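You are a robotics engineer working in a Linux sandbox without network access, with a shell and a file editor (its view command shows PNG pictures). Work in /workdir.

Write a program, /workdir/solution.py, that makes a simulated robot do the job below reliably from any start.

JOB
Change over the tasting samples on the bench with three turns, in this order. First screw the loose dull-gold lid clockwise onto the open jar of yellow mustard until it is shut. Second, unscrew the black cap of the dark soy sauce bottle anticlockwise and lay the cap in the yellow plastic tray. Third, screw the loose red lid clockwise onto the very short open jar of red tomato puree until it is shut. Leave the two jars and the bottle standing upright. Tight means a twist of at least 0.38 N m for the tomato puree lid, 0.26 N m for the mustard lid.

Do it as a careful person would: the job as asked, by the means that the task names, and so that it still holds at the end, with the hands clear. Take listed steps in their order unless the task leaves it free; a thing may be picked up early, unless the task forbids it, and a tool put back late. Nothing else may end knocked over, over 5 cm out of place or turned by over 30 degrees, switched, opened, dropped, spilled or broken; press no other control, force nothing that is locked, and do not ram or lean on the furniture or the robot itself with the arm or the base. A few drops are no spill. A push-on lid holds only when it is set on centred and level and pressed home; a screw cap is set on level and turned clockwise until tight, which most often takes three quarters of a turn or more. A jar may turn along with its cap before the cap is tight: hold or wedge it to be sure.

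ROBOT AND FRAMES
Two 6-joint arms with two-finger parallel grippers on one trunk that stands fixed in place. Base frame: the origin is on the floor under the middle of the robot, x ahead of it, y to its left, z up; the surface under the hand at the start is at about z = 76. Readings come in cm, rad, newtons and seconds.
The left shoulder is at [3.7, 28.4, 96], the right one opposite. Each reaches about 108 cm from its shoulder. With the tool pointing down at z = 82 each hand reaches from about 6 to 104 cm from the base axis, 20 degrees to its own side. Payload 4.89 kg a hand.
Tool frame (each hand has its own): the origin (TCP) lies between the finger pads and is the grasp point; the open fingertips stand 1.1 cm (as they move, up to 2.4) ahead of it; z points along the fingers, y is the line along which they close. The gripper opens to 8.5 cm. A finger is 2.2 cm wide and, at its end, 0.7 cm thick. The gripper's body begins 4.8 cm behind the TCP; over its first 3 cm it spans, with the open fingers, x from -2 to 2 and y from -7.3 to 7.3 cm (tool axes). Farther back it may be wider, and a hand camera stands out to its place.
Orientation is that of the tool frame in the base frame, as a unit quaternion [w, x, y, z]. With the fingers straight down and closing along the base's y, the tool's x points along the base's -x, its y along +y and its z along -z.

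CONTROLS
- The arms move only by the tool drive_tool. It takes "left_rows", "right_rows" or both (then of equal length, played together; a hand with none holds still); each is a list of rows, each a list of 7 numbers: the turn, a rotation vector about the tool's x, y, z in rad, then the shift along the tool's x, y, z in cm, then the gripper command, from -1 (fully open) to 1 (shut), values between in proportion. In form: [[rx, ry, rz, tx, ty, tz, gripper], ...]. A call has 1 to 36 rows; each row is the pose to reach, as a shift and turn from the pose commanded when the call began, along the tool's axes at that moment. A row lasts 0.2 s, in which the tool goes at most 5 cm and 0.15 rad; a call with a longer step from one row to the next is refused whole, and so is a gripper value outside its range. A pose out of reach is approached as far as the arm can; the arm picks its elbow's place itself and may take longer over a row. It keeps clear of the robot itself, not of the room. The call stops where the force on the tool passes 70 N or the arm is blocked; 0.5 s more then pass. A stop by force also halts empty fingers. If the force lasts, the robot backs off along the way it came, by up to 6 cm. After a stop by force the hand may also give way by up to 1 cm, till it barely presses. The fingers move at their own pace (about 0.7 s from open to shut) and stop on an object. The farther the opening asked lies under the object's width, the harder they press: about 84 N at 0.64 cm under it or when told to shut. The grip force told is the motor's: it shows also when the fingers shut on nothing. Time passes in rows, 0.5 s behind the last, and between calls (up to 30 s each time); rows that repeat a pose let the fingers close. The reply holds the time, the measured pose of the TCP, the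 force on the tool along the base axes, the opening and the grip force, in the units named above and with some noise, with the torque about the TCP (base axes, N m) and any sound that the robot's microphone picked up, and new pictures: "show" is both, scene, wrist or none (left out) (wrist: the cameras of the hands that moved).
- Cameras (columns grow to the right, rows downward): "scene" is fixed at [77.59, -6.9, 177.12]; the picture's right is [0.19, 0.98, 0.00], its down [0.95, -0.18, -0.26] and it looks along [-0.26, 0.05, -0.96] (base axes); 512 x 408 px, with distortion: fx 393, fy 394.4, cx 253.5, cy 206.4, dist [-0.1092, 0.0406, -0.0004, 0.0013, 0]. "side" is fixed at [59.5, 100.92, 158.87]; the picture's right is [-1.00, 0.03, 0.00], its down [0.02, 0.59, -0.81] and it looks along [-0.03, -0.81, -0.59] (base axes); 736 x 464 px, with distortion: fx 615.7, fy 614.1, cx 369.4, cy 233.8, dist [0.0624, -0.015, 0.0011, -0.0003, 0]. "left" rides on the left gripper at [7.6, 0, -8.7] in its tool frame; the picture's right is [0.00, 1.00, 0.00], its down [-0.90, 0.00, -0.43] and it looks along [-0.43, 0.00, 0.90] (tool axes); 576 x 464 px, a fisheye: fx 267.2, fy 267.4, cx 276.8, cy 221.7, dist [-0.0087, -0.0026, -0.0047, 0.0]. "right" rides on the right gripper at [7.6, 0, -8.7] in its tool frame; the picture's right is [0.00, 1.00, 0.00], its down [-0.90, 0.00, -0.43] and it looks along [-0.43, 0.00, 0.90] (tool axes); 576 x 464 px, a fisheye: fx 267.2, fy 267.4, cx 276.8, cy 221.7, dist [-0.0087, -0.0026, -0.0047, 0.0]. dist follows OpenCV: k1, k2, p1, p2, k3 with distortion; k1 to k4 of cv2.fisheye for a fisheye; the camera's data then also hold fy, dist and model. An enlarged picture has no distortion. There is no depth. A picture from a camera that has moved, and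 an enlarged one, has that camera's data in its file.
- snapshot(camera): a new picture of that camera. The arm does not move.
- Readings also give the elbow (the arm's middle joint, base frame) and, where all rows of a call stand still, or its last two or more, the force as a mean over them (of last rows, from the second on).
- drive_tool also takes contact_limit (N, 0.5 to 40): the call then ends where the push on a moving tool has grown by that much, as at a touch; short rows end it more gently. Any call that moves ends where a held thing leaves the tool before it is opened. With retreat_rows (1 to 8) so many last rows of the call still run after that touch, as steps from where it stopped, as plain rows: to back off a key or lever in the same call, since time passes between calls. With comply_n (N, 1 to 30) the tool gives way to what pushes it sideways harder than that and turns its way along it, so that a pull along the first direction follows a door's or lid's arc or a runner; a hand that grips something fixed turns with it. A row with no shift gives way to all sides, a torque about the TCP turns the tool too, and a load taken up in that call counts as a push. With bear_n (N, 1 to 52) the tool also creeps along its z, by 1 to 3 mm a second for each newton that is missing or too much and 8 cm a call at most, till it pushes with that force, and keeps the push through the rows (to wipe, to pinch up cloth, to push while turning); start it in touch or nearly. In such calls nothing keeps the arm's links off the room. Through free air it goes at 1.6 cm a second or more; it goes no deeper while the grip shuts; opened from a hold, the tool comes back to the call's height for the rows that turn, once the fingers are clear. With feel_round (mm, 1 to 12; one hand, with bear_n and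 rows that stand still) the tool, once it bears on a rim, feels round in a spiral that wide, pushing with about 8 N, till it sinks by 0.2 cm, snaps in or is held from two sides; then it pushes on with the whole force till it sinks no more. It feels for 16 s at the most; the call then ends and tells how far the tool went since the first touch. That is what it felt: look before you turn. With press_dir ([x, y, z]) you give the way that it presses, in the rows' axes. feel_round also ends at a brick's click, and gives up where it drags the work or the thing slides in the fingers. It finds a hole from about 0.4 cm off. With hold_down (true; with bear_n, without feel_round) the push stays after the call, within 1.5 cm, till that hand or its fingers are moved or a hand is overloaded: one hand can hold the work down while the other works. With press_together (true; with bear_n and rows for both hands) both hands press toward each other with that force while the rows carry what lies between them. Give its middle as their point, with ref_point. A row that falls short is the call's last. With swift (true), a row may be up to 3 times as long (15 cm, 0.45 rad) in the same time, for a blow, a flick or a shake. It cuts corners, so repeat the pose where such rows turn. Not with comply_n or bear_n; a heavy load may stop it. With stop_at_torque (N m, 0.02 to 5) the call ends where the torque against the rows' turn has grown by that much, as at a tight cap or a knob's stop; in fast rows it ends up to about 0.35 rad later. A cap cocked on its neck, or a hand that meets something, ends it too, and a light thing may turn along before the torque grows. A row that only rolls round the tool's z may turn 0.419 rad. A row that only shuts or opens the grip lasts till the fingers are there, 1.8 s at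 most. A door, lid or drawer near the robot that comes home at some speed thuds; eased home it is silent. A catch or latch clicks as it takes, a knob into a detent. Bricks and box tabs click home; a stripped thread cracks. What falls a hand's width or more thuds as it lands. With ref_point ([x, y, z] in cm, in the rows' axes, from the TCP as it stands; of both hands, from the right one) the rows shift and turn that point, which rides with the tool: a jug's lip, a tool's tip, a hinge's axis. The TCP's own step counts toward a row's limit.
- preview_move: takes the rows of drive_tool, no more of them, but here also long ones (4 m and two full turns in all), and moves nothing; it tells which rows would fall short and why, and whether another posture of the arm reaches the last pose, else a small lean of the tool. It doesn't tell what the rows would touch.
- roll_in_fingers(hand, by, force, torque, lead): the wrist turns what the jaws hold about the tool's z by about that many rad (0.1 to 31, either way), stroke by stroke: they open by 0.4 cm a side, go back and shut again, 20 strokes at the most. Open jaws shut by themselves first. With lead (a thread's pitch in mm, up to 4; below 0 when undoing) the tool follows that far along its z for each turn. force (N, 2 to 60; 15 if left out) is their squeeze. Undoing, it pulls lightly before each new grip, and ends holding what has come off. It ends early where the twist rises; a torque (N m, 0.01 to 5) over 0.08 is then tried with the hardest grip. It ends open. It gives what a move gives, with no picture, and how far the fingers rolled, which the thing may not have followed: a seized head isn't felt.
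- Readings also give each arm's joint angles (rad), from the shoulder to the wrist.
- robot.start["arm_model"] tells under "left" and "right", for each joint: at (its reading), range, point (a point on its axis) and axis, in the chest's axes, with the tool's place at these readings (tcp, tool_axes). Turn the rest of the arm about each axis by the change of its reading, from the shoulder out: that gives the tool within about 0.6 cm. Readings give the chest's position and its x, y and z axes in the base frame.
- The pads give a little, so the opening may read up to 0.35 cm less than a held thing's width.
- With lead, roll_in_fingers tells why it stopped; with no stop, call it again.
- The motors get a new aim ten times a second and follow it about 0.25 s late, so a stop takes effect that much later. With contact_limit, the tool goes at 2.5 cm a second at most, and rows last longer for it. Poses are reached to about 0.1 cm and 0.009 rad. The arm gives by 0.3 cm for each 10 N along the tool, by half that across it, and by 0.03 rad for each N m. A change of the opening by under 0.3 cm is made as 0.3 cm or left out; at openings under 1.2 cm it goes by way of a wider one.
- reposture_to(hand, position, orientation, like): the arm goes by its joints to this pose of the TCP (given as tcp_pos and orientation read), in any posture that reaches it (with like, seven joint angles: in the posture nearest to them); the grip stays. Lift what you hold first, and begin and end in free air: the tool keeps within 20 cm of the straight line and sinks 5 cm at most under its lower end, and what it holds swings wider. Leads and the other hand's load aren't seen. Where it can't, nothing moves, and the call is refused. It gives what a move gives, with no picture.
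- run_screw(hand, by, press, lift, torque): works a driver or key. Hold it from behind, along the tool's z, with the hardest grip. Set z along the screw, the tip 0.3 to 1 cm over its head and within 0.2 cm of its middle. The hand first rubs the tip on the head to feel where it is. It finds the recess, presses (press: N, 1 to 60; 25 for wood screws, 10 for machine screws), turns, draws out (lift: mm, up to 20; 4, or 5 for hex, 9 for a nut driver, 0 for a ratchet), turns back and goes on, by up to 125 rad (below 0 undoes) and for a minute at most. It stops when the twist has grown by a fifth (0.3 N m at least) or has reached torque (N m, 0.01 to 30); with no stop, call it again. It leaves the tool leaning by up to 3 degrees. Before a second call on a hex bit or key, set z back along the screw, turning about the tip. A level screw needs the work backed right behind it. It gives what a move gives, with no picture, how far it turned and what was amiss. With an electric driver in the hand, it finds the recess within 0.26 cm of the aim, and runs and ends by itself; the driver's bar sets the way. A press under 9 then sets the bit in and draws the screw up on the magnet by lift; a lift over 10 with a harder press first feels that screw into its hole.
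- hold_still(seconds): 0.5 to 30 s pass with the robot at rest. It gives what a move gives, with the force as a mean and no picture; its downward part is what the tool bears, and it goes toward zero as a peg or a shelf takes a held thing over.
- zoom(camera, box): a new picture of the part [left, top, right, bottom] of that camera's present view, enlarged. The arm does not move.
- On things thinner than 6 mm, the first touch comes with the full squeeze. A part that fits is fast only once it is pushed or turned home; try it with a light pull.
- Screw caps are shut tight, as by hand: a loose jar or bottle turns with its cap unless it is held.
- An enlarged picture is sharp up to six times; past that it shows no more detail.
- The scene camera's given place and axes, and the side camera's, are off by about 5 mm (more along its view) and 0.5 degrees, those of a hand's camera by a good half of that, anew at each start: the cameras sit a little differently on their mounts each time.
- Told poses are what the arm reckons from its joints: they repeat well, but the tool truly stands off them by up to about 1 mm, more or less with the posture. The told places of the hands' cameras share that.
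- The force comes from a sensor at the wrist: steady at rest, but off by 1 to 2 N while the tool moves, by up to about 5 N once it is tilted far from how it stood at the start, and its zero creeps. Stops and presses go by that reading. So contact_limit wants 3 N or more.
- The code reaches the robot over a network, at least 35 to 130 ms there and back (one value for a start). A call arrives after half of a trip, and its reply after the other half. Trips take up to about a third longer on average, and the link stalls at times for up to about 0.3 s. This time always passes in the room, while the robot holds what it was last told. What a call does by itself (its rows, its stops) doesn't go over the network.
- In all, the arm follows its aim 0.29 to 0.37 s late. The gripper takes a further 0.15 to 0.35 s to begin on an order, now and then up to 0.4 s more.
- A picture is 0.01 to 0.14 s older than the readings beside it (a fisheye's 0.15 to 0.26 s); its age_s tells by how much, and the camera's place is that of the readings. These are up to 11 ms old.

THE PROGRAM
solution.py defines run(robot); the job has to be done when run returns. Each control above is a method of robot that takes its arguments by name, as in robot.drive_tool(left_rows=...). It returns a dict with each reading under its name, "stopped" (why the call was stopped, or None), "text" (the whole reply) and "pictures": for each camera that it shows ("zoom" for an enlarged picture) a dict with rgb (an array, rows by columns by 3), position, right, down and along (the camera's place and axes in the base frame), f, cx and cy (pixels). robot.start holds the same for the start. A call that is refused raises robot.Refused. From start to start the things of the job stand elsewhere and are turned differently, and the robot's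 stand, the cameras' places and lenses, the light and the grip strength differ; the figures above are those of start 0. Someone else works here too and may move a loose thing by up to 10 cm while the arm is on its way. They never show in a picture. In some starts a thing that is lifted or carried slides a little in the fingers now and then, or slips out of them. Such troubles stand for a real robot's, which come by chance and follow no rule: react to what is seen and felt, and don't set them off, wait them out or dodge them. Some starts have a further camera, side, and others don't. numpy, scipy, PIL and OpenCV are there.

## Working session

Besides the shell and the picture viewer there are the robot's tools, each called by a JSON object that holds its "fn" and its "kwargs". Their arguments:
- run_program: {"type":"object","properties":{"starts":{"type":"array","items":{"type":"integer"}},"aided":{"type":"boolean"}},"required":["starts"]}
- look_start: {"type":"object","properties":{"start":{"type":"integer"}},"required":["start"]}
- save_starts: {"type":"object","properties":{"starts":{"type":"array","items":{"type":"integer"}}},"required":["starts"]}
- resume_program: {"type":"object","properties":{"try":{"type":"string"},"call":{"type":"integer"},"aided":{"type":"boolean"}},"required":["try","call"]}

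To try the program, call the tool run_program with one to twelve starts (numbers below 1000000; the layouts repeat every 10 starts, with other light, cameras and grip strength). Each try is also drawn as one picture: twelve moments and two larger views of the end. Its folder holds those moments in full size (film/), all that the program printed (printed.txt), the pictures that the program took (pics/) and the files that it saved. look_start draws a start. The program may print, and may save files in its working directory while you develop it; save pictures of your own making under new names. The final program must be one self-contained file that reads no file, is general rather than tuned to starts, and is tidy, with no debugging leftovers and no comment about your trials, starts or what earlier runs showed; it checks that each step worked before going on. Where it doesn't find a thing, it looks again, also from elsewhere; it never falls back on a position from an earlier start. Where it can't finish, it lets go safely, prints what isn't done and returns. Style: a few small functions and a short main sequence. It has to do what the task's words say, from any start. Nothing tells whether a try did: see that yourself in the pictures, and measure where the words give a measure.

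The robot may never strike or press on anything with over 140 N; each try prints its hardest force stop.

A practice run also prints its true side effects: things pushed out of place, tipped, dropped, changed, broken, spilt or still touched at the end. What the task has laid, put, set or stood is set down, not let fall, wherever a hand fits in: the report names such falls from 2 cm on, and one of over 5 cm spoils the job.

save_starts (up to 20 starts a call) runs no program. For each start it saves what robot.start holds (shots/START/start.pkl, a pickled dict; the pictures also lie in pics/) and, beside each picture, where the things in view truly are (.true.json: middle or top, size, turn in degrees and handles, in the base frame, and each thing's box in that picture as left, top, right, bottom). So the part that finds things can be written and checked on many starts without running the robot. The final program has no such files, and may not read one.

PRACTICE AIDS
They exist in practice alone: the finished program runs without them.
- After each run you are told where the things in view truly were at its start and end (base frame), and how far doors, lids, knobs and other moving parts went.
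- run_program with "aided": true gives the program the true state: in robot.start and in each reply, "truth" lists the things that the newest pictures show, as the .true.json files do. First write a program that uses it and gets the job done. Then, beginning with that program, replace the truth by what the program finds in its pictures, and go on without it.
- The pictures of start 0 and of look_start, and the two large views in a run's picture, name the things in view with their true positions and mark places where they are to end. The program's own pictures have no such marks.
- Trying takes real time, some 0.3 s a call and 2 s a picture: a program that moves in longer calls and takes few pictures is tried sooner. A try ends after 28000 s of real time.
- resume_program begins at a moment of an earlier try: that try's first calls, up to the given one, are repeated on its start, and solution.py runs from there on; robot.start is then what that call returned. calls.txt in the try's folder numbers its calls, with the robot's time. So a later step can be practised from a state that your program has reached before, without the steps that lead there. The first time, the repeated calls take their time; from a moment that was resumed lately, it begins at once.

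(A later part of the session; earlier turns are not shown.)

```bash
cd /workdir
cat > dev/p_head.py <<'EOF'
"""Change over the tasting samples: shut the mustard, uncap the soy sauce, shut the tomato puree.

For each turn one hand holds the vessel from the side while the other works from above.
Lengths are in cm, angles in rad, and heights of things are measured from the bench.
"""
from collections import namedtuple
from itertools import product

import cv2
import numpy as np
from scipy.optimize import minimize
from scipy.spatial.transform import Rotation

Shape = namedtuple("Shape", "radius height")
SHAPES = {
    "mustard jar": Shape(2.7, 8.3), "mustard lid": Shape(2.5, 1.3),
    "puree jar": Shape(2.7, 5.4), "puree lid": Shape(2.7, 1.2),
    "soy bottle": Shape(2.7, 17.1), "soy cap": Shape(1.7, 2.6),
    "tray": Shape(8.5, 3.5),
}
# Side grips of a vessel as (height, downward pitch), and the height of the TCP that turns its lid.
SIDE_GRIPS = {"mustard jar": [(4.3, 0.35)], "puree jar": [(2.3, 0.35)], "soy bottle": [(6.0, 0.35), (6.5, 0.5)]}
TURN_HEIGHT = {"mustard jar": 9.6, "puree jar": 6.8, "soy bottle": 17.3}
LOOK_HEIGHT = 23.0      # of the TCP: the fingertips pass over everything in the work area
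STROKE = 0.8            # the upper hand turns this far either way without meeting the holding hand
WRIST_LIMIT = 2.9
OPEN = 8.5
UP = np.array([0.0, 0.0, 1.0])


class Setback(Exception):
    """A step did not go as expected; the hands withdraw and the step starts afresh."""


def require(condition, trouble):
    if not condition:
        raise Setback(trouble)


def heading(angle):
    return np.array([np.cos(angle), np.sin(angle), 0.0])


def tool_axes(yaw, tilt=0.0):
    """Fingers down with the camera toward -heading(yaw), then tilted away from the camera."""
    return Rotation.from_euler("ZY", [yaw, np.pi - tilt]).as_matrix()


def fingertip_reach(opening):
    return np.interp(opening, [0, 3.4, 5.2, 6, 7, 8.5], [2.39, 2.3, 2.04, 1.9, 1.6, 1.06])

EOF
cat > dev/p_arm.py <<'EOF'

# ---------------------------------------------------------------- arms

class Arm:
    """One arm: its latest readings, its moves, and a model of its links as balls."""

    def __init__(self, robot, name):
        self.robot, self.name = robot, name
        self.side = 1 if name == "left" else -1
        self.base = np.add(robot.start["chest position"], [6.0, 42.0 * self.side, 0.0])
        self.grip = -1.0
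        self.read(robot.start)

    def read(self, reply):
        w, x, y, z = reply[self.name + "_orientation"]
        self.axes = Rotation.from_quat([x, y, z, w]).as_matrix()
        self.pos, self.force, self.torque, self.joints = (
            np.array(reply[f"{self.name}_{key}"]) for key in ("tcp_pos", "force", "ft_torque", "joint angles"))
        self.opening = reply[self.name + "_opening"]
        return reply

    @property
    def yaw(self):
        """The yaw of the downward tool, not wrapped, so that it tells how far the wrist is wound."""
        wound = self.side * (self.joints[6] - self.joints[0])
        return wound + (np.arctan2(-self.axes[0, 1], self.axes[1, 1]) - wound + np.pi) % (2 * np.pi) - np.pi

    def plane(self, wrist):
        """The direction of the upright plane in which the arm folds to bring its wrist here."""
        x, y = (wrist - self.base)[:2]
        return np.arctan2(y, x) + self.side * np.arcsin(min(1.0, 13.3 / np.hypot(x, y)))

    def posture(self, pos, axes, flipped=False, opening=OPEN):
        """(joint angles, balls as rows of x, y, z, radius) at a pose, or None if it is not well in reach."""
        wrist = pos - 24.2 * axes[:, 2]
        plane = self.plane(wrist)
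        out, inward = heading(plane), heading(plane - self.side * np.pi / 2)
        bend = np.arccos(np.clip(axes[:, 2] @ inward, -1, 1)) * (-1 if flipped else 1)
        swing = (axes[:, 2] - np.cos(bend) * inward) * np.sign(bend)
        droop = (np.arctan2(swing @ out, swing[2]) - np.pi / 2 + 0.5) % (2 * np.pi) - 0.5
        link = np.sin(droop) * out + np.cos(droop) * UP
        cuff = wrist - 10.0 * link - 13.3 * inward
        span = cuff - self.base
        elbow = np.arccos(np.clip((span @ span - 42.5 ** 2 - 39.2 ** 2) / (2 * 42.5 * 39.2), -1, 1))
        shoulder = np.arctan2(span @ out, span[2]) - np.arctan2(39.2 * np.sin(elbow), 42.5 + 39.2 * np.cos(elbow))
        pitch = shoulder + elbow - droop + np.pi / 2
        roll = np.arctan2(self.side * np.cross(link, axes[:, 0]) @ axes[:, 2], -link @ axes[:, 0])
        if not (0.25 < elbow < 2.7 and -1.0 < pitch < 4.6 and abs(roll) < WRIST_LIMIT + 0.05):
            return None
        finger = opening / 2
        hand = np.array([[0, s * y, z, r] for s in (1, -1) for y, z, r in (
            (finger + 0.4, 0.4, 1.3), (finger + 1.0, -2.8, 1.6), (5.2, -6.3, 2.2))]
            + [[-4.2, 0, -11, 2.0], [8.1, 0, -11.4, 2.1]] + [[0, 0, -z, 4.0] for z in (10, 14, 18, 22, 26)])
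        knee = self.base + 42.5 * (np.sin(shoulder) * out + np.cos(shoulder) * UP)
        balls = [np.column_stack([pos + hand[:, :3] @ axes.T, hand[:, 3]])]
        for start, end, radius, count in (
                (wrist, wrist - 12 * link, 4.2, 4), (wrist - 10 * link, cuff - 2 * inward, 4.2, 5),
                (cuff, knee, 4.5, 10), (knee + 14 * inward, self.base + 14 * inward, 6.0, 8),
                (self.base, self.base - 12 * UP, 7.0, 2)):
            balls.append(np.column_stack([np.linspace(start, end, count), np.full(count, radius)]))
        return [-self.side * plane, shoulder, 0.0, elbow, pitch, bend, roll], np.vstack(balls)

    def drive(self, rows, **options):
        rows = [[*map(float, row), self.grip] for row in rows]
        return self.read(self.robot.drive_tool(**{self.name + "_rows": rows}, **options))

    def move(self, pos, axes=None, step=4.0, **options):
        """Go straight to a pose, turning the short way; returns why the move was stopped, if it was."""
        axes = self.axes if axes is None else axes
        while True:
            turn = Rotation.from_matrix(self.axes.T @ axes).as_rotvec()
            shift = self.axes.T @ (pos - self.pos)
            count = int(max(np.linalg.norm(turn) / 0.14, np.linalg.norm(shift) / step)) + 1
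            rows = [np.r_[turn, shift] * k / count for k in range(1, min(count, 36) + 1)]
            stopped = self.drive(rows, **options)["stopped"]
            if stopped or count <= 36:
                return stopped

    def reach(self, pos, axes=None, step=4.0, within=0.5, **options):
        """Move, and make sure of arriving."""
        for _ in range(3):
            stopped = self.move(pos, axes, step, **options)
            require(not stopped, f"the {self.name} hand was stopped: {stopped}")
            if np.linalg.norm(self.pos - pos) < within:
                return
        require(np.linalg.norm(self.pos - pos) < 0.6, f"the {self.name} hand fell short of its aim")

    def glide(self, pos, yaw, step=4.0, within=0.5):
        """Bring the downward tool to a place and yaw, winding the wrist through its range."""
        if abs(yaw - self.yaw) > 2.8:
            self.reach((self.pos + pos) / 2, tool_axes((self.yaw + yaw) / 2), step)
        self.reach(pos, tool_axes(yaw), step, within)

    def swing_to(self, pos, axes, flipped=False):
        """Go through free air by the joints, into the posture of the model."""
        x, y, z, w = Rotation.from_matrix(axes).as_quat()
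        like = [float(angle) for angle in self.posture(pos, axes, flipped)[0]]
        self.read(self.robot.reposture_to(hand=self.name, position=pos.tolist(), orientation=[w, x, y, z], like=like))
        require(np.linalg.norm(self.pos - pos) < 1.0, f"the {self.name} arm did not get to its place")

    def set_opening(self, width):
        self.grip = float(np.clip(1 - 2 * width / OPEN, -1, 1))
        self.drive([np.zeros(6)])

    def holds(self, thing):
        return self.grip > 0.9 and abs(self.opening - 2 * SHAPES[thing].radius + 0.1) < 0.4

    def picture(self):
        return self.robot.snapshot(camera=self.name)["pictures"][self.name]


# ---------------------------------------------------------------- planning

Hold = namedtuple("Hold", "arm pos axes flipped back balls yaws")
HAND_BALLS = 13


def gap(balls, others):
    distance = np.linalg.norm(balls[:, None, :3] - others[None, :, :3], axis=2)
    return (distance - balls[:, None, 3] - others[None, :, 3]).min()


class Bench:
    """What is known of the work place: its height, where things stand, and the side grip in use."""

    def __init__(self, robot):
        self.robot = robot
        self.arms = [Arm(robot, "left"), Arm(robot, "right")]
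        self.z = 76.0
        self.places = {}
        self.hold = None

    def at(self, place, height):
        return np.array([place[0], place[1], self.z + height])

    def other(self, arm):
        return self.arms[arm is self.arms[0]]

    def room(self, balls, ignore=()):
        """The least distance from the balls to the things on the bench."""
        least = np.inf
        for thing, place in self.places.items():
            if thing not in ignore:
                aside = np.linalg.norm(balls[:, :2] - place, axis=1) - SHAPES[thing].radius
                above = balls[:, 2] - self.z - SHAPES[thing].height
                distance = np.where((aside > 0) & (above > 0), np.hypot(aside, above), np.maximum(aside, above))
                least = min(least, (distance - balls[:, 3]).min())
        return least

    def room_at(self, arm, pos, yaw, opening=OPEN, ignore=(), hold=None):
        """The room round a downward hand and its arm, or -inf out of reach."""
        posture = arm.posture(pos, tool_axes(yaw), opening=opening)
        if posture is None or abs(yaw - arm.plane(pos)) > WRIST_LIMIT:
            return -np.inf
        hold = hold or self.hold
        return min(self.room(posture[1], ignore), gap(posture[1], hold.balls) if hold else np.inf)

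    def best_yaw(self, arm, poses, wish, opening=OPEN, ignore=(), hold=None):
        """(room, yaw): the yaw nearest the wish that leaves room at all the places poses(yaw)."""
        best = (-np.inf, wish)
        for yaw in wish + 0.3 * np.array(sorted(range(-19, 20), key=abs)):
            room = min(self.room_at(arm, pos, yaw, opening, ignore, hold) for pos in poses(yaw))
            if room > best[0] + 0.2:
                best = (room, yaw)
            if room > 2.5:
                break
        return best

    def viewpoint(self, place, yaw, height=LOOK_HEIGHT):
        """Where the TCP goes to have the hand's camera straight above a place."""
        return self.at(place, height) + 7.6 * heading(yaw)


def side_grip(bench, arm, vessel, place, height, pitch, bearing, flipped):
    """(room, Hold) for a side grip from one direction, or None if an arm cannot do its part."""
    axes = tool_axes(bearing + np.pi, pitch - np.pi / 2)
    pos = bench.at(place, height) - axes[:, 2]
    back = pos - 7.0 * heading(bearing) + UP
    postures = [arm.posture(p, axes, flipped, opening) for p, opening in (
        (pos, 5.4), (pos, OPEN), (back, OPEN), (back + 12 * UP, OPEN), (back + 25 * UP, OPEN))]
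    upper, top = bench.other(arm), bench.at(place, TURN_HEIGHT[vessel])
    plane = upper.plane(top)
    low, high = max(((max(middle - STROKE, plane - WRIST_LIMIT), min(middle + STROKE, plane + WRIST_LIMIT))
                     for middle in (bearing - np.pi, bearing + np.pi)), key=lambda yaws: yaws[1] - yaws[0])
    turning = [upper.posture(top, tool_axes(yaw), opening=6.4) for yaw in np.linspace(low, high, 3)]
    if any(posture is None for posture in postures + turning):
        return None
    held = postures[0][1]
    rooms = [bench.room(balls, [vessel]) for _, balls in postures + turning]
    rooms += [min(gap(held[HAND_BALLS:], balls), gap(held, balls[HAND_BALLS:])) for _, balls in turning]
    rooms += [gap(balls[:HAND_BALLS + 4], balls[-10:]) for _, balls in postures]
    rooms.append((held[HAND_BALLS:-2, 2] - held[HAND_BALLS:-2, 3]).min() - bench.z - 3.0)
    return min(rooms), Hold(arm, pos, axes, flipped, back, held, (low, high))


def plan_hold(bench, vessel, place, errand):
    """The roomiest side grip that also lets the upper hand see the vessel and get to its errand."""
    options = []
    for arm, (height, pitch), bearing, flipped in product(
            bench.arms, SIDE_GRIPS[vessel], np.radians(np.arange(-72, 73, 8)), (True, False)):
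        option = side_grip(bench, arm, vessel, place, height, pitch, bearing, flipped)
        if option and option[0] > 2.0:
            low, high = option[1].yaws
            options.append((min(option[0], 5.0) + 2 * (high - low) + flipped - abs(bearing), option[1]))
    there = bench.places[errand]
    height, opening = (4.5, 4.4) if errand == "tray" else (2.2, 6.8)
    for _, hold in sorted(options, key=lambda option: -option[0]):
        upper = bench.other(hold.arm)
        needs = (lambda yaw: [bench.at(there, height), bench.at(there, height + 8)],
                 lambda yaw: [bench.viewpoint(there, yaw)],
                 lambda yaw: [bench.viewpoint(place, yaw, look_height(vessel))])
        if upper.posture(bench.at(there, height + 8), tool_axes(0)) and all(
                bench.best_yaw(upper, poses, hold.yaws[1], opening, [errand, vessel], hold)[0] > 1.5 for poses in needs):
            return hold
    return None


def look_height(thing):
    return max(LOOK_HEIGHT, SHAPES[thing].height + 13.0)

EOF
cat > dev/t3.py <<'EOF'
import sys,time,pickle,json,glob
for f in ('p_head','p_arm'): exec(open(f'dev/{f}.py').read())
class R: pass
NAMES={'mustard jar':'mustard jar','mustard lid':'mustard lid','soy bottle':'soy sauce bottle','puree jar':'tomato puree jar','puree lid':'tomato puree lid','tray':'tester tray'}
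def load(s):
    r=R(); r.start=pickle.load(open(f'shots/{s}/start.pkl','rb')); b=Bench(r)
    th={}
    for f in glob.glob(f'shots/{s}/pics/*.true.json'):
        for t in json.load(open(f))['things']: th[t['name']]=t
    b.places={k:np.array(th[n].get('centre',th[n].get('top'))[:2]) for k,n in NAMES.items()}
    return b
if __name__=='__main__':
  for s in range(10):
    b=load(s)
    for v,e in (('mustard jar','mustard lid'),('soy bottle','tray'),('puree jar','puree lid')):
        t=time.time(); h=plan_hold(b,v,b.places[v],e)
        print(s,v,h and (h.arm.name,h.flipped,round(np.degrees(np.arctan2(h.axes[1,2],h.axes[0,2]))),round(h.axes[2,2],2),np.round(h.yaws,2)),round(time.time()-t,1))
        if 'lid' in e: del b.places[e]
EOF
python3 dev/t3.py
```

```text
0 mustard jar None 0.2
0 soy bottle ('right', True, 24, np.float64(-0.34), array([-3.52, -1.92])) 0.2
0 puree jar None 0.2
1 mustard jar ('right', True, 40, np.float64(-0.34), array([-3.24, -1.64])) 0.1
1 soy bottle None 0.2
1 puree jar ('right', True, 8, np.float64(-0.34), array([-3.56, -2.2 ])) 0.2
2 mustard jar None 0.3
2 soy bottle ('right', True, 8, np.float64(-0.48), array([-3.38, -2.2 ])) 0.2
2 puree jar ('left', True, -64, np.float64(-0.34), array([1.22, 2.82])) 0.1
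3 mustard jar None 0.1
3 soy bottle ('right', True, 32, np.float64(-0.34), array([-3.38, -1.78])) 0.3
3 puree jar ('right', True, -8, np.float64(-0.34), array([-3.63, -2.48])) 0.1
4 mustard jar None 0.2
4 soy bottle ('right', True, 32, np.float64(-0.34), array([-3.31, -1.78])) 0.3
4 puree jar ('left', True, -48, np.float64(-0.34), array([1.5 , 3.08])) 0.1
5 mustard jar None 0.1
5 soy bottle ('right', True, 32, np.float64(-0.48), array([-3.3 , -1.78])) 0.3
5 puree jar ('right', True, 24, np.float64(-0.34), array([-3.52, -1.92])) 0.1
6 mustard jar ('right', True, 48, np.float64(-0.34), array([-3.1, -1.5])) 0.1
6 soy bottle ('right', False, -48, np.float64(-0.34), array([1.5, 2.5])) 0.2
6 puree jar None 0.1
7 mustard jar ('right', True, 48, np.float64(-0.34), array([-3.1, -1.5])) 0.1
7 soy bottle ('right', True, 32, np.float64(-0.34), array([-3.32, -1.78])) 0.3
7 puree jar ('left', True, -16, np.float64(-0.34), array([2.06, 3.1 ])) 0.1
8 mustard jar None 0.1
8 soy bottle ('right', True, 24, np.float64(-0.34), array([-3.51, -1.92])) 0.2
8 puree jar None 0.1
9 mustard jar ('right', True, 48, np.float64(-0.34), array([-3.1, -1.5])) 0.1
9 soy bottle ('right', False, -40, np.float64(-0.34), array([1.64, 2.69])) 0.2
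9 puree jar None 0.1
```

```bash
cd /workdir; python3 - <<'EOF'
s=open('dev/p_head.py').read()
s=s.replace('"soy bottle": [(6.0, 0.35), (6.5, 0.5)]}','"soy bottle": [(6.0, 0.35), (8.0, 0.42)]}')
open('dev/p_head.py','w').write(s)
s=open('dev/p_arm.py').read()
i=s.index('def plan_hold'); 
s=s[:i]+'''def plan_hold(bench, vessel, place, uppers):
    """The best side grip of a vessel standing at a place, with one of the given arms left to work from above."""
    options = []
    for upper, (height, pitch), bearing, flipped in product(
            uppers, SIDE_GRIPS[vessel], np.radians(np.arange(-72, 73, 8)), (True, False)):
        option = side_grip(bench, bench.other(upper), vessel, place, height, pitch, bearing, flipped)
        if option and option[0] > 2.0:
            low, high = option[1].yaws
            options.append((min(option[0], 5.0) + 2 * (high - low) + 2 * flipped - abs(bearing), option[1]))
    return max(options, key=lambda option: option[0])[1] if options else None


def free_spots(bench, thing):
    """Bare spots among the things of the job to which a thing can go in a straight line, nearest first."""
    start = bench.places[thing]
    outline = cv2.convexHull(np.float32([*bench.places.values(), *bench.first_places.values()]))
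    for distance, angle in product(np.arange(4, 37, 4), np.radians(np.arange(0, 360, 20))):
        spot = start + distance * heading(angle)[:2]
        way = np.array([[*bench.at(p, 0.0), SHAPES[thing].radius] for p in np.linspace(start, spot, 20)])
        if (cv2.pointPolygonTest(outline, tuple(map(float, spot)), True) > -1.0
                and bench.room(way[3:], [thing]) > 1.0 and bench.room(way[-1:], [thing]) > 5.0):
            yield spot

'''
s=s.replace("""        self.places = {}
""","""        self.places, self.first_places = {}, {}
""")
s=s.replace("""    def viewpoint(self, place, yaw, height=LOOK_HEIGHT):
        \"\"\"Where the TCP goes to have the hand's camera straight above a place.\"\"\"
        return self.at(place, height) + 7.6 * heading(yaw)
""","""    def viewpoint(self, thing, yaw):
        \"\"\"Where the TCP goes to have the hand's camera straight above a thing.\"\"\"
        return self.at(self.places[thing], max(LOOK_HEIGHT, SHAPES[thing].height + 13.0)) + 7.6 * heading(yaw)

    def arms_for(self, thing, height=10.0):
        \"\"\"The arms that reach a thing from above, the nearer first.\"\"\"
        pos = self.at(self.places[thing], height)
        arms = [arm for arm in self.arms if arm.posture(pos, tool_axes(0.0))]
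        return sorted(arms, key=lambda arm: np.linalg.norm(pos - arm.base))
""")
open('dev/p_arm.py','w').write(s)
s=open('dev/t3.py').read()
i=s.index("if __name__")
s=s[:i]+'''if __name__=='__main__':
  for s in range(10):
    b=load(s); b.first_places=dict(b.places)
    for v,e in (('mustard jar','mustard lid'),('soy bottle','tray'),('puree jar','puree lid')):
        t=time.time(); ups=b.arms_for(e,6); lid=b.places.pop(e) if 'lid' in e else None
        h=plan_hold(b,v,b.places[v],ups); spot=None
        if not h:
            if lid is not None: b.places[e]=lid
            spots=list(free_spots(b,v))
            if lid is not None: del b.places[e]
            for spot in spots:
                h=plan_hold(b,v,spot,ups)
                if h: break
        print(s,v,h and (h.arm.name,h.flipped,round(np.degrees(np.arctan2(h.axes[1,2],h.axes[0,2]))),float(round(h.axes[2,2],2)),np.round(h.yaws,2)),round(time.time()-t,1),'' if spot is None else (b.places[v],np.round(spot)))
'''
open('dev/t3.py','w').write(s)
EOF
python3 dev/t3.py
```

```text
0 mustard jar ('left', True, -40, -0.34, array([1.64, 3.24])) 0.1 
0 soy bottle ('right', True, 24, -0.34, array([-3.52, -1.92])) 0.1 
0 puree jar ('right', True, 24, -0.34, array([-3.49, -1.92])) 0.1 
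1 mustard jar ('right', True, 40, -0.34, array([-3.24, -1.64])) 0.1 
1 soy bottle ('right', False, -32, -0.41, array([1.78, 2.7 ])) 0.2 (array([61.5, 14. ]), array([60., 17.]))
1 puree jar ('right', True, 24, -0.34, array([-3.52, -1.92])) 0.1 
2 mustard jar ('left', True, -8, -0.34, array([2.2 , 3.54])) 0.1 
2 soy bottle ('right', True, 16, -0.41, array([-3.38, -2.06])) 0.1 
2 puree jar ('right', True, 16, -0.34, array([-3.6 , -2.06])) 0.1 
3 mustard jar ('right', True, 40, -0.34, array([-2.73, -1.64])) 0.1 
3 soy bottle ('right', True, 32, -0.34, array([-3.38, -1.78])) 0.1 
3 puree jar ('right', True, 16, -0.34, array([-3.63, -2.06])) 0.1 
4 mustard jar ('right', True, 48, -0.34, array([-2.84, -1.5 ])) 0.1 
4 soy bottle ('right', True, 32, -0.34, array([-3.31, -1.78])) 0.1 
4 puree jar ('left', True, -48, -0.34, array([1.5 , 3.08])) 0.1 
5 mustard jar ('left', True, -40, -0.34, array([1.64, 3.24])) 0.1 
5 soy bottle ('right', True, 40, -0.41, array([-3.24, -1.64])) 0.1 
5 puree jar ('right', True, 24, -0.34, array([-3.52, -1.92])) 0.1 
6 mustard jar ('left', True, -48, -0.34, array([1.5, 3.1])) 0.1 
6 soy bottle ('right', False, -48, -0.34, array([1.5, 2.5])) 0.1 
6 puree jar ('left', True, -48, -0.34, array([1.5 , 2.78])) 0.1 
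7 mustard jar ('right', True, 48, -0.34, array([-3.1, -1.5])) 0.1 
7 soy bottle ('right', True, 32, -0.34, array([-3.32, -1.78])) 0.1 
7 puree jar ('left', True, -16, -0.34, array([2.06, 3.1 ])) 0.1 
8 mustard jar ('right', True, 32, -0.34, array([-2.95, -1.78])) 0.2 (array([83. , 27.9]), array([75., 25.]))
8 soy bottle ('right', True, 24, -0.34, array([-3.51, -1.92])) 0.1 
8 puree jar None 0.0 
9 mustard jar ('right', True, 48, -0.34, array([-3.1, -1.5])) 0.1 
9 soy bottle ('right', True, 0, -0.34, array([-3.11, -2.34])) 0.1 
9 puree jar None 0.0 
```

```bash
cd /workdir; python3 - <<'EOF'
s=open('dev/p_arm.py').read()
s=s.replace("np.radians(np.arange(-72, 73, 8))","np.radians(np.arange(-72, 73, 4))")
s=s.replace("and bench.room(way[3:], [thing]) > 1.0 and bench.room(way[-1:], [thing]) > 5.0):","and bench.room(way[3:], [thing, *LIDS]) > 1.0 and bench.room(way[-1:], [thing]) > 4.0):")
open('dev/p_arm.py','w').write(s)
s=open('dev/p_head.py').read()
s=s.replace("# Side grips of","LIDS = (\"mustard lid\", \"puree lid\")\n# Side grips of")
open('dev/p_head.py','w').write(s)
EOF
cat > dev/p_job.py <<'EOF'

# ---------------------------------------------------------------- handling

def park(bench, arm):
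    """Take an empty hand up and out to its own side."""
    pos = bench.at((38.0, 48.0 * arm.side), 36.0)
    if np.linalg.norm(arm.pos - pos) > 1.0:
        for rise in np.arange(bench.z + 28.0 - arm.pos[2], 0.0, -2.0):
            if arm.posture(arm.pos + rise * UP, tool_axes(arm.plane(arm.pos))):
                arm.reach(arm.pos + rise * UP)
                break
        arm.glide(pos, 0.0)


def travel(bench, arm, pos, yaw, load=None, ignore=()):
    """Go up, across and down to a place by the lowest way that leaves room for the arm and its load."""
    def room(start, end):
        least = np.inf
        for part in np.linspace(0, 1, int(np.linalg.norm(end - start) / 3) + 6):
            point = start + part * (end - start)
            least = min(least, bench.room_at(arm, point, arm.yaw + part * (yaw - arm.yaw), arm.opening))
            if load:
                ball = np.array([[*(point + 0.5 * UP), 2.7]])
                least = min(least, bench.room(ball), gap(ball, bench.hold.balls) if bench.hold else np.inf)
        return least

    levels = bench.z + np.array([7.0, 10.0, 14.0, 18.0, 23.0, 27.0])
    ways = {(max(arm.pos[2], first), max(pos[2], last)) for first, last in product(levels, levels)}
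    best = (-np.inf, None, None)
    for first, last in sorted(ways, key=sum):
        start, end = np.array([*arm.pos[:2], first]), np.array([*pos[:2], last])
        best = max(best, (room(start, end), start, end), key=lambda way: way[0])
        if best[0] > (2.0 if load else 3.0):
            break
    require(best[0] > 0.5, f"the {arm.name} hand has no free way")
    step = 3.0 if load else 4.5
    if best[1][2] > arm.pos[2] + 0.3:
        arm.reach(best[1], step=step)
    arm.glide(best[2], yaw, step)
    if best[2][2] > pos[2] + 0.3:
        arm.reach(pos, step=step)


def touch_down(arm, height):
    """Sink slowly until the hand or its load touches, which should be with the TCP at about this height."""
    arm.reach(np.array([*arm.pos[:2], height + 1.0]), step=0.6, contact_limit=6)
    require(arm.move(arm.pos - 2.2 * UP, step=0.15, contact_limit=4), "nothing was felt under the hand")


def approach(bench, arm, thing, height, wish, onward=None):
    """Find a thing exactly and bring the open hand above it, turned so that it has room to grip at a height."""
    pinpoint(bench, arm, thing)
    place, opening = bench.places[thing], 2 * SHAPES[thing].radius + 1.6
    way = np.linspace(place, place if onward is None else onward, 1 if onward is None else 6)
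    poses = [bench.at(p, height) for p in way] + [bench.at(place, height + 6.0)]
    room, yaw = bench.best_yaw(arm, lambda yaw: poses, wish, opening, [thing])
    require(room > 0.3, f"there is no room to grip the {thing}")
    arm.set_opening(opening)
    travel(bench, arm, bench.at(place, height + 5.0), yaw)
    arm.glide(bench.at(place, height + 3.0), yaw, within=0.1)


def pick_up(bench, arm, thing, wish):
    """Take a lid or cap off the bench, with the fingertips just above its lower edge."""
    approach(bench, arm, thing, 2.2, wish)
    floor = bench.z + fingertip_reach(arm.opening)
    touch_down(arm, floor)
    require(abs(arm.pos[2] - floor) < 0.7, f"a finger came down on something beside the {thing}")
    bench.z += arm.pos[2] - floor
    arm.reach(bench.at(bench.places[thing], fingertip_reach(2 * SHAPES[thing].radius) + 0.15), within=0.06)
    arm.set_opening(0)
    require(arm.holds(thing), f"the fingers missed the {thing}")
    depth = arm.pos[2] - bench.z
    del bench.places[thing]
    arm.reach(arm.pos + 3.0 * UP, step=1.0)
    return depth


def put_down(bench, arm, thing, height):
    """Set what the hand holds down where it is, and let go."""
    touch_down(arm, bench.z + height)
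    bench.places[thing] = arm.pos[:2].copy()
    arm.set_opening(arm.opening + 1.2)
    arm.reach(arm.pos + 6.0 * UP, step=2.0)


def shift(bench, vessel, spot):
    """Move a vessel to another spot, barely lifted."""
    arm = next(arm for arm in bench.arms_for(vessel) if arm.posture(bench.at(spot, 20.0), tool_axes(0.0)))
    height = CARRY_HEIGHT[vessel]
    approach(bench, arm, vessel, height, arm.yaw, spot)
    start = bench.places[vessel]
    arm.reach(bench.at(start, height), step=0.6, contact_limit=5)
    arm.set_opening(0)
    require(arm.opening > 2.0, f"the fingers missed the {vessel}")
    way = np.array([[*bench.at(p, 0.0), SHAPES[vessel].radius] for p in np.linspace(start, spot, 20)])
    lift = 0.6 if bench.room(way, [vessel]) > 0.8 else 2.0
    arm.reach(bench.at(start, height + lift), step=0.5)
    arm.reach(bench.at(spot, height + lift), step=1.5)
    require(arm.move(arm.pos - (lift + 1.0) * UP, step=0.15, contact_limit=5), "the bench was not felt")
    bench.places[vessel] = spot
    arm.set_opening(arm.opening + 1.6)
    arm.reach(arm.pos + 6.0 * UP, step=2.0)


def prepare(bench, vessel, errand):
    """Plan the side grip, first moving the vessel to a roomier spot if it needs one."""
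    uppers = bench.arms_for(errand, 6.0)
    hold = plan_hold(bench, vessel, bench.places[vessel], uppers)
    if hold:
        return hold
    for spot in free_spots(bench, vessel):
        hold = plan_hold(bench, vessel, spot, uppers)
        if hold:
            shift(bench, vessel, spot)
            for arm in bench.arms:
                park(bench, arm)
            return hold
    raise Setback(f"no way was found to hold the {vessel}")


def take_hold(bench, hold, vessel):
    """Grip a vessel from the side, making sure on the way that it is still in its place."""
    arm, aim = hold.arm, bench.places[vessel]
    nudge = np.append(aim - (hold.pos + hold.axes[:, 2])[:2], 0.0)
    require(np.linalg.norm(nudge) < 2.0, f"the {vessel} is not where the grip was planned")
    arm.set_opening(OPEN)
    arm.swing_to(hold.back + 25 * UP, hold.axes, hold.flipped)
    bench.hold = hold
    for rise in (12.0, 0.0):
        arm.reach(hold.back + nudge + rise * UP, hold.axes, step=3.0)
        require(np.linalg.norm(find_again(bench, arm, vessel) - aim) < 1.2, f"the {vessel} has been moved")
    arm.reach(hold.pos + nudge, hold.axes, step=0.6, within=0.12, contact_limit=6)
    arm.set_opening(0)
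    require(arm.holds(vessel), f"the side grip missed the {vessel}")


def let_go(bench):
    """Open the side grip, back away, and park that arm."""
    hold, arm = bench.hold, bench.hold.arm
    arm.set_opening(OPEN)
    if arm.pos[2] < hold.back[2] + 0.5:
        arm.reach(arm.pos + hold.back - hold.pos, step=1.5)
    arm.reach(np.array([*arm.pos[:2], hold.back[2] + 25.0]))
    bench.hold = None
    arm.swing_to(bench.at((38.0, 48.0 * arm.side), 36.0), tool_axes(0.0))


def regrip(arm, thing, pos, yaw):
    arm.set_opening(2 * SHAPES[thing].radius + 1.0)
    arm.glide(pos, yaw, within=0.1)
    arm.set_opening(0)
    require(arm.holds(thing), f"the fingers lost the {thing}")


def turn_rows(angle, step, lead=0.0):
    """Rows that turn the downward tool clockwise, sinking by the lead for each full turn."""
    count = int(np.ceil(abs(angle) / step))
    return [[0, 0, a, 0, 0, lead * a / (2 * np.pi)] for a in np.linspace(0, angle, count + 1)[1:]]


def seat(bench, arm, jar, lid, depth):
    """Set the held lid on the neck of the held jar."""
    rim = bench.at(bench.places[jar], SHAPES[jar].height + depth)
    travel(bench, arm, rim + 3.0 * UP, bench.hold.yaws[1], load=lid)
    offset = lid_in_hand(bench, arm, lid)
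    arm.glide(rim + 0.6 * UP - arm.axes @ offset, bench.hold.yaws[1], within=0.08)
    reply = arm.drive([np.zeros(6)] * 10, bear_n=10, feel_round=5)
    log('seat', reply, arm, rim)
    require(arm.holds(lid) and rim[2] - arm.pos[2] > 0.3, f"the {lid} did not sink onto the neck")


def screw_tight(bench, arm, lid, twist):
    """Turn the seated lid clockwise, stroke by stroke, until it takes the twist."""
    low, high = bench.hold.yaws
    turned, snug, zero = 0.0, False, arm.torque[2]
    while arm.torque[2] - zero < twist:
        require(turned < 16.0, f"the thread of the {lid} does not take")
        if arm.yaw - low < 0.1:
            regrip(arm, lid, arm.pos, high)
        before = arm.yaw
        rows = turn_rows(0.05 if snug else before - low, 0.08)
        reply = arm.drive(rows, bear_n=7, stop_at_torque=0.15 if not snug else twist)
        turned += before - arm.yaw
        log('screw %.2f' % turned, reply, arm)
        snug = snug or arm.torque[2] - zero > 0.18
    require(turned > 2.5, f"the {lid} is cocked")


def unscrew(bench, arm, cap):
    """Turn the gripped cap anticlockwise, stroke by stroke, until it follows a light pull."""
    low, high = bench.hold.yaws
    for _ in range(int(25 / (high - low))):
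        reply = arm.drive(turn_rows(arm.yaw - high, 0.1, lead=0.3))
        log('unscrew', reply, arm)
        pos = arm.pos
        stopped = arm.move(pos + 0.8 * UP, step=0.1, contact_limit=6)
        log('pull', dict(stopped=stopped, text=''), arm)
        if not stopped and arm.holds(cap):
            arm.reach(arm.pos + 3.0 * UP, step=0.5, contact_limit=8)
            return
        regrip(arm, cap, pos, low)
    raise Setback(f"the {cap} does not come off")


# ---------------------------------------------------------------- the three turns

def wait_aside(bench, arm, hold, lid):
    """Keep the held lid low over the bench and out of the way of the arm that comes to hold the jar."""
    coming = np.vstack([hold.balls, hold.arm.posture(hold.back + 25 * UP, hold.axes, hold.flipped)[1]])
    yaw = arm.yaw
    for y in np.linspace(arm.pos[1], 42.0 * arm.side, 16):
        pos = bench.at((arm.pos[0], y), 7.0)
        room, yaw = bench.best_yaw(arm, lambda yaw: [pos], hold.yaws[1], arm.opening)
        if room > 2.5 and gap(arm.posture(pos, tool_axes(yaw))[1], coming) > 8.0:
            break
    travel(bench, arm, pos, yaw, load=lid)


def shut_jar(bench, jar, lid, twist):
    hold = prepare(bench, jar, lid)
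    arm = bench.other(hold.arm)
    pinpoint(bench, arm, jar)
    depth = pick_up(bench, arm, lid, hold.yaws[1])
    lid_in_hand(bench, arm, lid)
    wait_aside(bench, arm, hold, lid)
    take_hold(bench, hold, jar)
    seat(bench, arm, jar, lid, depth)
    screw_tight(bench, arm, lid, twist)
    arm.set_opening(2 * SHAPES[lid].radius + 1.0)


def uncap_bottle(bench, bottle, cap):
    hold = prepare(bench, bottle, "tray")
    arm = bench.other(hold.arm)
    take_hold(bench, hold, bottle)
    pinpoint(bench, arm, bottle)
    arm.set_opening(2 * SHAPES[cap].radius + 1.6)
    top = bench.at(bench.places[bottle], TURN_HEIGHT[bottle])
    travel(bench, arm, top + 6.0 * UP, hold.yaws[0])
    arm.reach(top + 2.0 * UP, within=0.1)
    arm.reach(top, step=0.5, within=0.1, contact_limit=6)
    arm.set_opening(0)
    require(arm.holds(cap), f"the fingers missed the {cap}")
    unscrew(bench, arm, cap)
    lid_in_hand(bench, arm, cap)
    tray = bench.places["tray"]
    room, yaw = bench.best_yaw(arm, lambda yaw: [bench.at(tray, 3.2), bench.at(tray, 9.0)], arm.yaw, 4.6, ["tray"])
    travel(bench, arm, bench.at(tray, 8.0), yaw, load=cap)
    lid_in_hand(bench, arm, cap)
    put_down(bench, arm, cap, 3.2)
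    del bench.places[cap]


def clear_hands(bench):
    if bench.hold:
        park(bench, bench.other(bench.hold.arm))
        let_go(bench)
    for arm in bench.arms:
        park(bench, arm)


def run(robot):
    bench = Bench(robot)
    steps = ((shut_jar, "mustard jar", "mustard lid", 0.42), (uncap_bottle, "soy bottle", "soy cap"),
             (shut_jar, "puree jar", "puree lid", 0.58))
    wanted = ["mustard jar", "mustard lid", "soy bottle", "tray", "puree jar", "puree lid"]
    for step, *things in steps:
        for attempt in range(3):
            try:
                survey(bench, wanted)
                step(bench, *things)
                clear_hands(bench)
                if things[1] in wanted:
                    wanted.remove(things[1])
                break
            except (Setback, robot.Refused) as trouble:
                print("setback:", trouble)
                log_all(bench)
                if any(arm.grip > 0.9 and arm.opening > 1 and not (bench.hold and bench.hold.arm is arm) for arm in bench.arms):
                    return
                clear_hands(bench)
EOF
cat > dev/shim_truth.py <<'EOF'

import pickle
TRUE={}; DATA=[]
NAMES={'mustard jar':'mustard jar','mustard lid':'mustard lid','soy bottle':'soy sauce bottle','soy cap':'soy sauce cap','puree jar':'tomato puree jar','puree lid':'tomato puree lid','tray':'tester tray'}
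def snap(bench,camera,tag):
    o=bench.robot.snapshot(camera=camera)
    for t in o.get('truth',[]):
        for k,n in NAMES.items():
            if t['name']==n:
                c=np.array(t.get('centre',t.get('top')))
                if k in TRUE and np.linalg.norm(c[:2]-TRUE[k][:2])>1 and tag[0]!='hand': print('   [truth] moved',k,TRUE[k],c,'t',o['time'])
                TRUE[k]=c; TRUE[k+'_t']=(t.get('tilt'),t.get('yaw'))
    p=dict(o['pictures'][camera]); p['rgb']=cv2.imencode('.png',p['rgb'])[1]
    DATA.append(dict(tag=tag,camera=camera,pic=p,true=dict(TRUE),arms={a.name:(a.pos,a.axes,a.opening) for a in bench.arms},time=o['time']))
    pickle.dump(DATA,open('data.pkl','wb'))
    return o
def log(what,reply,arm,*more):
    ex=[l for l in reply['text'].split('\n') if not l.startswith(('left_','right_','time','chest','left joints','right joints'))]
    print('  ',what,np.round(arm.pos,2).tolist(),'F',arm.force.tolist(),'T',arm.torque[2],'o',arm.opening,' '.join(ex)[:110],str(reply['stopped'])[:20],*more)
def log_all(bench):
    snap(bench,'scene',('setback',))
    for a in bench.arms: print('  ',a.name,a.pos,a.opening,a.joints)
    print('  ',{k:v.tolist() for k,v in TRUE.items() if not k.endswith('_t')})
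def survey(bench,wanted):
    for arm in bench.arms: park(bench,arm)
    for c in bench.robot.start['pictures']:
        if c not in('left','right'): snap(bench,c,('survey',list(wanted)))
    for arm in bench.arms:
        arm.reach(bench.at((52.0,24.0*arm.side),34.0),tool_axes(0.0,0.25))
        snap(bench,arm.name,('survey',list(wanted)))
        park(bench,arm)
    bench.places={k:TRUE[k][:2]+np.random.normal(0,0.3,2) for k in wanted}
    if not bench.first_places: bench.first_places=dict(bench.places)
def pinpoint(bench,arm,thing):
    wish=arm.yaw
    for k in range(2):
        room,yaw=bench.best_yaw(arm,lambda yaw:[bench.viewpoint(thing,yaw)],wish)
        require(room>1,'no viewpoint')
        travel(bench,arm,bench.viewpoint(thing,yaw),yaw)
        snap(bench,arm.name,('pin',thing,bench.places[thing]))
        if np.linalg.norm(TRUE[thing][:2]-bench.places[thing])>2: bench.places[thing]=TRUE[thing][:2]; return pinpoint(bench,arm,thing)
        if getattr(arm,'cal',0): break
        wish=yaw+(np.pi if yaw<arm.plane(arm.pos) else -np.pi)
    arm.cal=1
    bench.places[thing]=TRUE[thing][:2]+np.random.normal(0,0.04,2)
def find_again(bench,arm,thing):
    snap(bench,arm.name,('again',thing)); return TRUE[thing][:2]
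def lid_in_hand(bench,arm,lid):
    snap(bench,arm.name,('hand',lid)); o=arm.axes.T@(TRUE[lid]-arm.pos); print('   in hand',lid,np.round(o,2),TRUE[lid+'_t'],arm.opening); return np.array([o[0],o[1],0])
EOF
python3 - <<'EOF'
s=open('/workdir/dev/p_head.py').read()
s=s.replace("LOOK_HEIGHT = 23.0",'CARRY_HEIGHT = {"mustard jar": 6.0, "puree jar": 3.6, "soy bottle": 17.0}\nLOOK_HEIGHT = 23.0')
open('/workdir/dev/p_head.py','w').write(s)
EOF
python3 dev/t3.py | grep -E "array\(\[.*array|None"; cat dev/p_head.py dev/p_arm.py dev/shim_truth.py dev/p_job.py > solution.py
```

```text
1 soy bottle ('right', False, -32, -0.41, array([1.78, 2.71])) 0.5 (array([61.5, 14. ]), array([61., 18.]))
8 mustard jar ('right', True, 36, -0.34, array([-2.95, -1.71])) 0.3 (array([83. , 27.9]), array([75., 25.]))
9 puree jar ('left', True, -56, -0.34, array([1.36, 2.95])) 0.2 (array([ 60.9, -45.3]), array([ 64., -26.]))
```

{"fn": "run_program", "kwargs": {"starts": [0], "aided": true}}

```text
start 0: the program crashed; ended at 5 s after 3 calls; force stops 0; side effects: none; picture: runs/009_start0/film.png
truly, at the start (base frame, cm): mustard jar middle [66.8, -0.7, 80.1], turned -38.0 degrees; soy sauce bottle middle [49.0, -5.1, 84.4], turned 89.0 degrees; tester tray top [81.4, 20.0, 76.4], turned -123.0 degrees; tomato puree jar middle [64.5, -13.2, 78.7], turned -15.0 degrees; soy sauce cap middle [49.0, -5.1, 91.8], turned 89.0 degrees; tomato puree lid middle [55.0, -29.0, 76.6], turned -90.0 degrees; mustard lid middle [55.0, 25.0, 76.6], turned -90.0 degrees; tasting dish middle [77.0, -20.0, 77.5], turned -90.0 degrees; tasting dish middle [77.0, -30.0, 77.5], turned -90.0 degrees
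truly, at the end (base frame, cm): mustard jar middle [66.8, -0.7, 80.1], turned -38.0 degrees; soy sauce bottle middle [49.0, -5.1, 84.4], turned 89.0 degrees; tester tray top [81.4, 20.0, 76.4], turned -123.0 degrees; tomato puree jar middle [64.5, -13.2, 78.7], turned -15.0 degrees; tomato puree lid middle [55.0, -29.0, 76.6], turned -90.0 degrees
Traceback (most recent call last):
  File "solution.py", line 597, in run
    survey(bench, wanted)
    ~~~~~~^^^^^^^^^^^^^^^
  File "solution.py", line 304, in survey
    if c not in('left','right'): snap(bench,c,('survey',list(wanted)))
                                 ~~~~^^^^^^^^^^^^^^^^^^^^^^^^^^^^^^^^^
  File "solution.py", line 291, in snap
    DATA.append(dict(tag=tag,camera=camera,pic=p,true=dict(TRUE),arms={a.name:(a.pos,a.axes,a.opening) for a in bench.arms},time=o['time']))
                                                                                                                                 ~^^^^^^^^
KeyError: 'time'
```

```bash
cd /workdir; sed -i "s/,time=o\['time'\]))/))/; s/,'t',o\['time'\])/,tag)/" dev/shim_truth.py; cat dev/p_head.py dev/p_arm.py dev/shim_truth.py dev/p_job.py > solution.py
```

```text
(no output)
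```

{"fn": "run_program", "kwargs": {"starts": [0], "aided": true}}

```text
start 0: the program crashed; ended at 285 s after 193 calls; force stops 0; side effects: none; picture: runs/010_start0/film.png
truly, at the start (base frame, cm): mustard jar middle [66.8, -0.7, 80.1], turned -38.0 degrees; soy sauce bottle middle [49.0, -5.1, 84.4], turned 89.0 degrees; tester tray top [81.4, 20.0, 76.4], turned -123.0 degrees; tomato puree jar middle [64.5, -13.2, 78.7], turned -15.0 degrees; soy sauce cap middle [49.0, -5.1, 91.8], turned 89.0 degrees; tomato puree lid middle [55.0, -29.0, 76.6], turned -90.0 degrees; mustard lid middle [55.0, 25.0, 76.6], turned -90.0 degrees; tasting dish middle [77.0, -20.0, 77.5], turned -90.0 degrees; tasting dish middle [77.0, -30.0, 77.5], turned -90.0 degrees
truly, at the end (base frame, cm): mustard jar middle [67.5, -5.0, 80.1], turned -113.0 degrees; soy sauce bottle middle [49.0, -5.1, 84.4], turned 89.0 degrees; tester tray top [81.4, 20.0, 76.4], turned -123.0 degrees; tomato puree jar middle [64.5, -13.2, 78.7], turned -15.0 degrees; soy sauce cap middle [49.0, -5.1, 91.8], turned 89.0 degrees; mustard lid middle [67.5, -5.0, 84.0], turned -75.0 degrees; stock card middle [77.0, -1.0, 76.0], turned -87.0 degrees; tray for opened packs middle [81.4, 20.0, 77.7], turned -123.0 degrees; rubber stamp middle [90.0, 5.5, 79.9], turned -90.0 degrees; tasting dish middle [77.0, -20.0, 77.5], turned -90.0 degrees; ink pad middle [90.0, -8.0, 76.8], turned -90.0 degrees; tomato puree lid middle [55.0, -29.0, 76.6], turned -90.0 degrees; tasting dish middle [77.0, -30.0, 77.5], turned -90.0 degrees; clear key middle [99.4, 18.0, 84.4], slid to -0.0 (shut 0.0, open 0.3)
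truly, parts that move: clear key slides from 0 (shut) to 3 (open) mm: -0 at the start, -0 to -0 on the way, -0 at the end; print key slides from 0 (shut) to 3 (open) mm: -0 at the start, -0 to -0 on the way, -0 at the end; check scale tare button slides from 0 (shut) to 2 (open) mm: -0 at the start, -0 to -0 on the way, -0 at the end; power switch slides from 0 (shut) to 10 (open) mm: 10 at the start, 10 to 10 on the way, 10 at the end; second drawer slides from 0 (shut) to 645 (open) mm: 0 at the start, 0 to 0 on the way, 0 at the end; left stock cupboard door turns from 0 (shut) to 108 (open) degrees: 0 at the start, 0 to 0 on the way, 0 at the end
e
   screw 6.28 [66.09, -0.86, 85.86] F [27.6, -8.4, 7.6] T 0.27 o 4.72  None
   screw 6.31 [66.08, -0.85, 85.86] F [26.0, -10.2, 7.3] T 0.82 o 4.72  None
setback: the left hand fell short of its aim
   [truth] moved mustard jar [66.8 -0.7 80.2] [67.5 -5.  80.1] ('setback',)
   [truth] moved mustard lid [67.  -0.7 87.9] [67.5 -5.  84. ] ('setback',)
   left [62.24  2.54 94.27] 8.53 [ 0.063  0.948  0.     1.107 -1.157 -0.382 -2.264]
   right [ 37.97 -48.05 112.13] 6.05 [-0.606 -0.475  0.     1.981  1.508  1.578 -0.607]
   {'mustard jar': [67.5, -5.0, 80.1], 'soy bottle': [49.0, -5.1, 84.4], 'tray': [81.4, 20.0, 76.4], 'puree jar': [64.5, -13.2, 78.7], 'puree lid': [55.0, -29.0, 76.6], 'mustard lid': [67.5, -5.0, 84.0], 'soy cap': [49.0, -5.1, 91.8]}
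Traceback (most recent call last):
  File "solution.py", line 599, in run
    clear_hands(bench)
    ~~~~~~~~~~~^^^^^^^
  File "solution.py", line 584, in clear_hands
    let_go(bench)
    ~~~~~~^^^^^^^
  File "solution.py", line 470, in let_go
    arm.reach(np.array([*arm.pos[:2], hold.back[2] + 25.0]))
    ~~~~~~~~~^^^^^^^^^^^^^^^^^^^^^^^^^^^^^^^^^^^^^^^^^^^^^^^
  File "solution.py", line 139, in reach
    require(np.linalg.norm(self.pos - pos) < 0.6, f"the {self.name} hand fell short of its aim")
    ~~~~~~~^^^^^^^^^^^^^^^^^^^^^^^^^^^^^^^^^^^^^^^^^^^^^^^^^^^^^^^^^^^^^^^^^^^^^^^^^^^^^^^^^^^^^
  File "solution.py", line 39, in require
    raise Setback(trouble)
<run_path>.Setback: the left hand fell short of its aim

During handling of the above exception, another exception occurred:

Traceback (most recent call last):
  File "solution.py", line 608, in run
    clear_hands(bench)
    ~~~~~~~~~~~^^^^^^^
  File "solution.py", line 584, in clear_hands
    let_go(bench)
    ~~~~~~^^^^^^^
  File "solution.py", line 470, in let_go
    arm.reach(np.array([*arm.pos[:2], hold.back[2] + 25.0]))
    ~~~~~~~~~^^^^^^^^^^^^^^^^^^^^^^^^^^^^^^^^^^^^^^^^^^^^^^^
  File "solution.py", line 139, in reach
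    require(np.linalg.norm(self.pos - pos) < 0.6, f"the {self.name} hand fell short of its aim")
    ~~~~~~~^^^^^^^^^^^^^^^^^^^^^^^^^^^^^^^^^^^^^^^^^^^^^^^^^^^^^^^^^^^^^^^^^^^^^^^^^^^^^^^^^^^^^
  File "solution.py", line 39, in require
    raise Setback(trouble)
<run_path>.Setback: the left hand fell short of its aim
```

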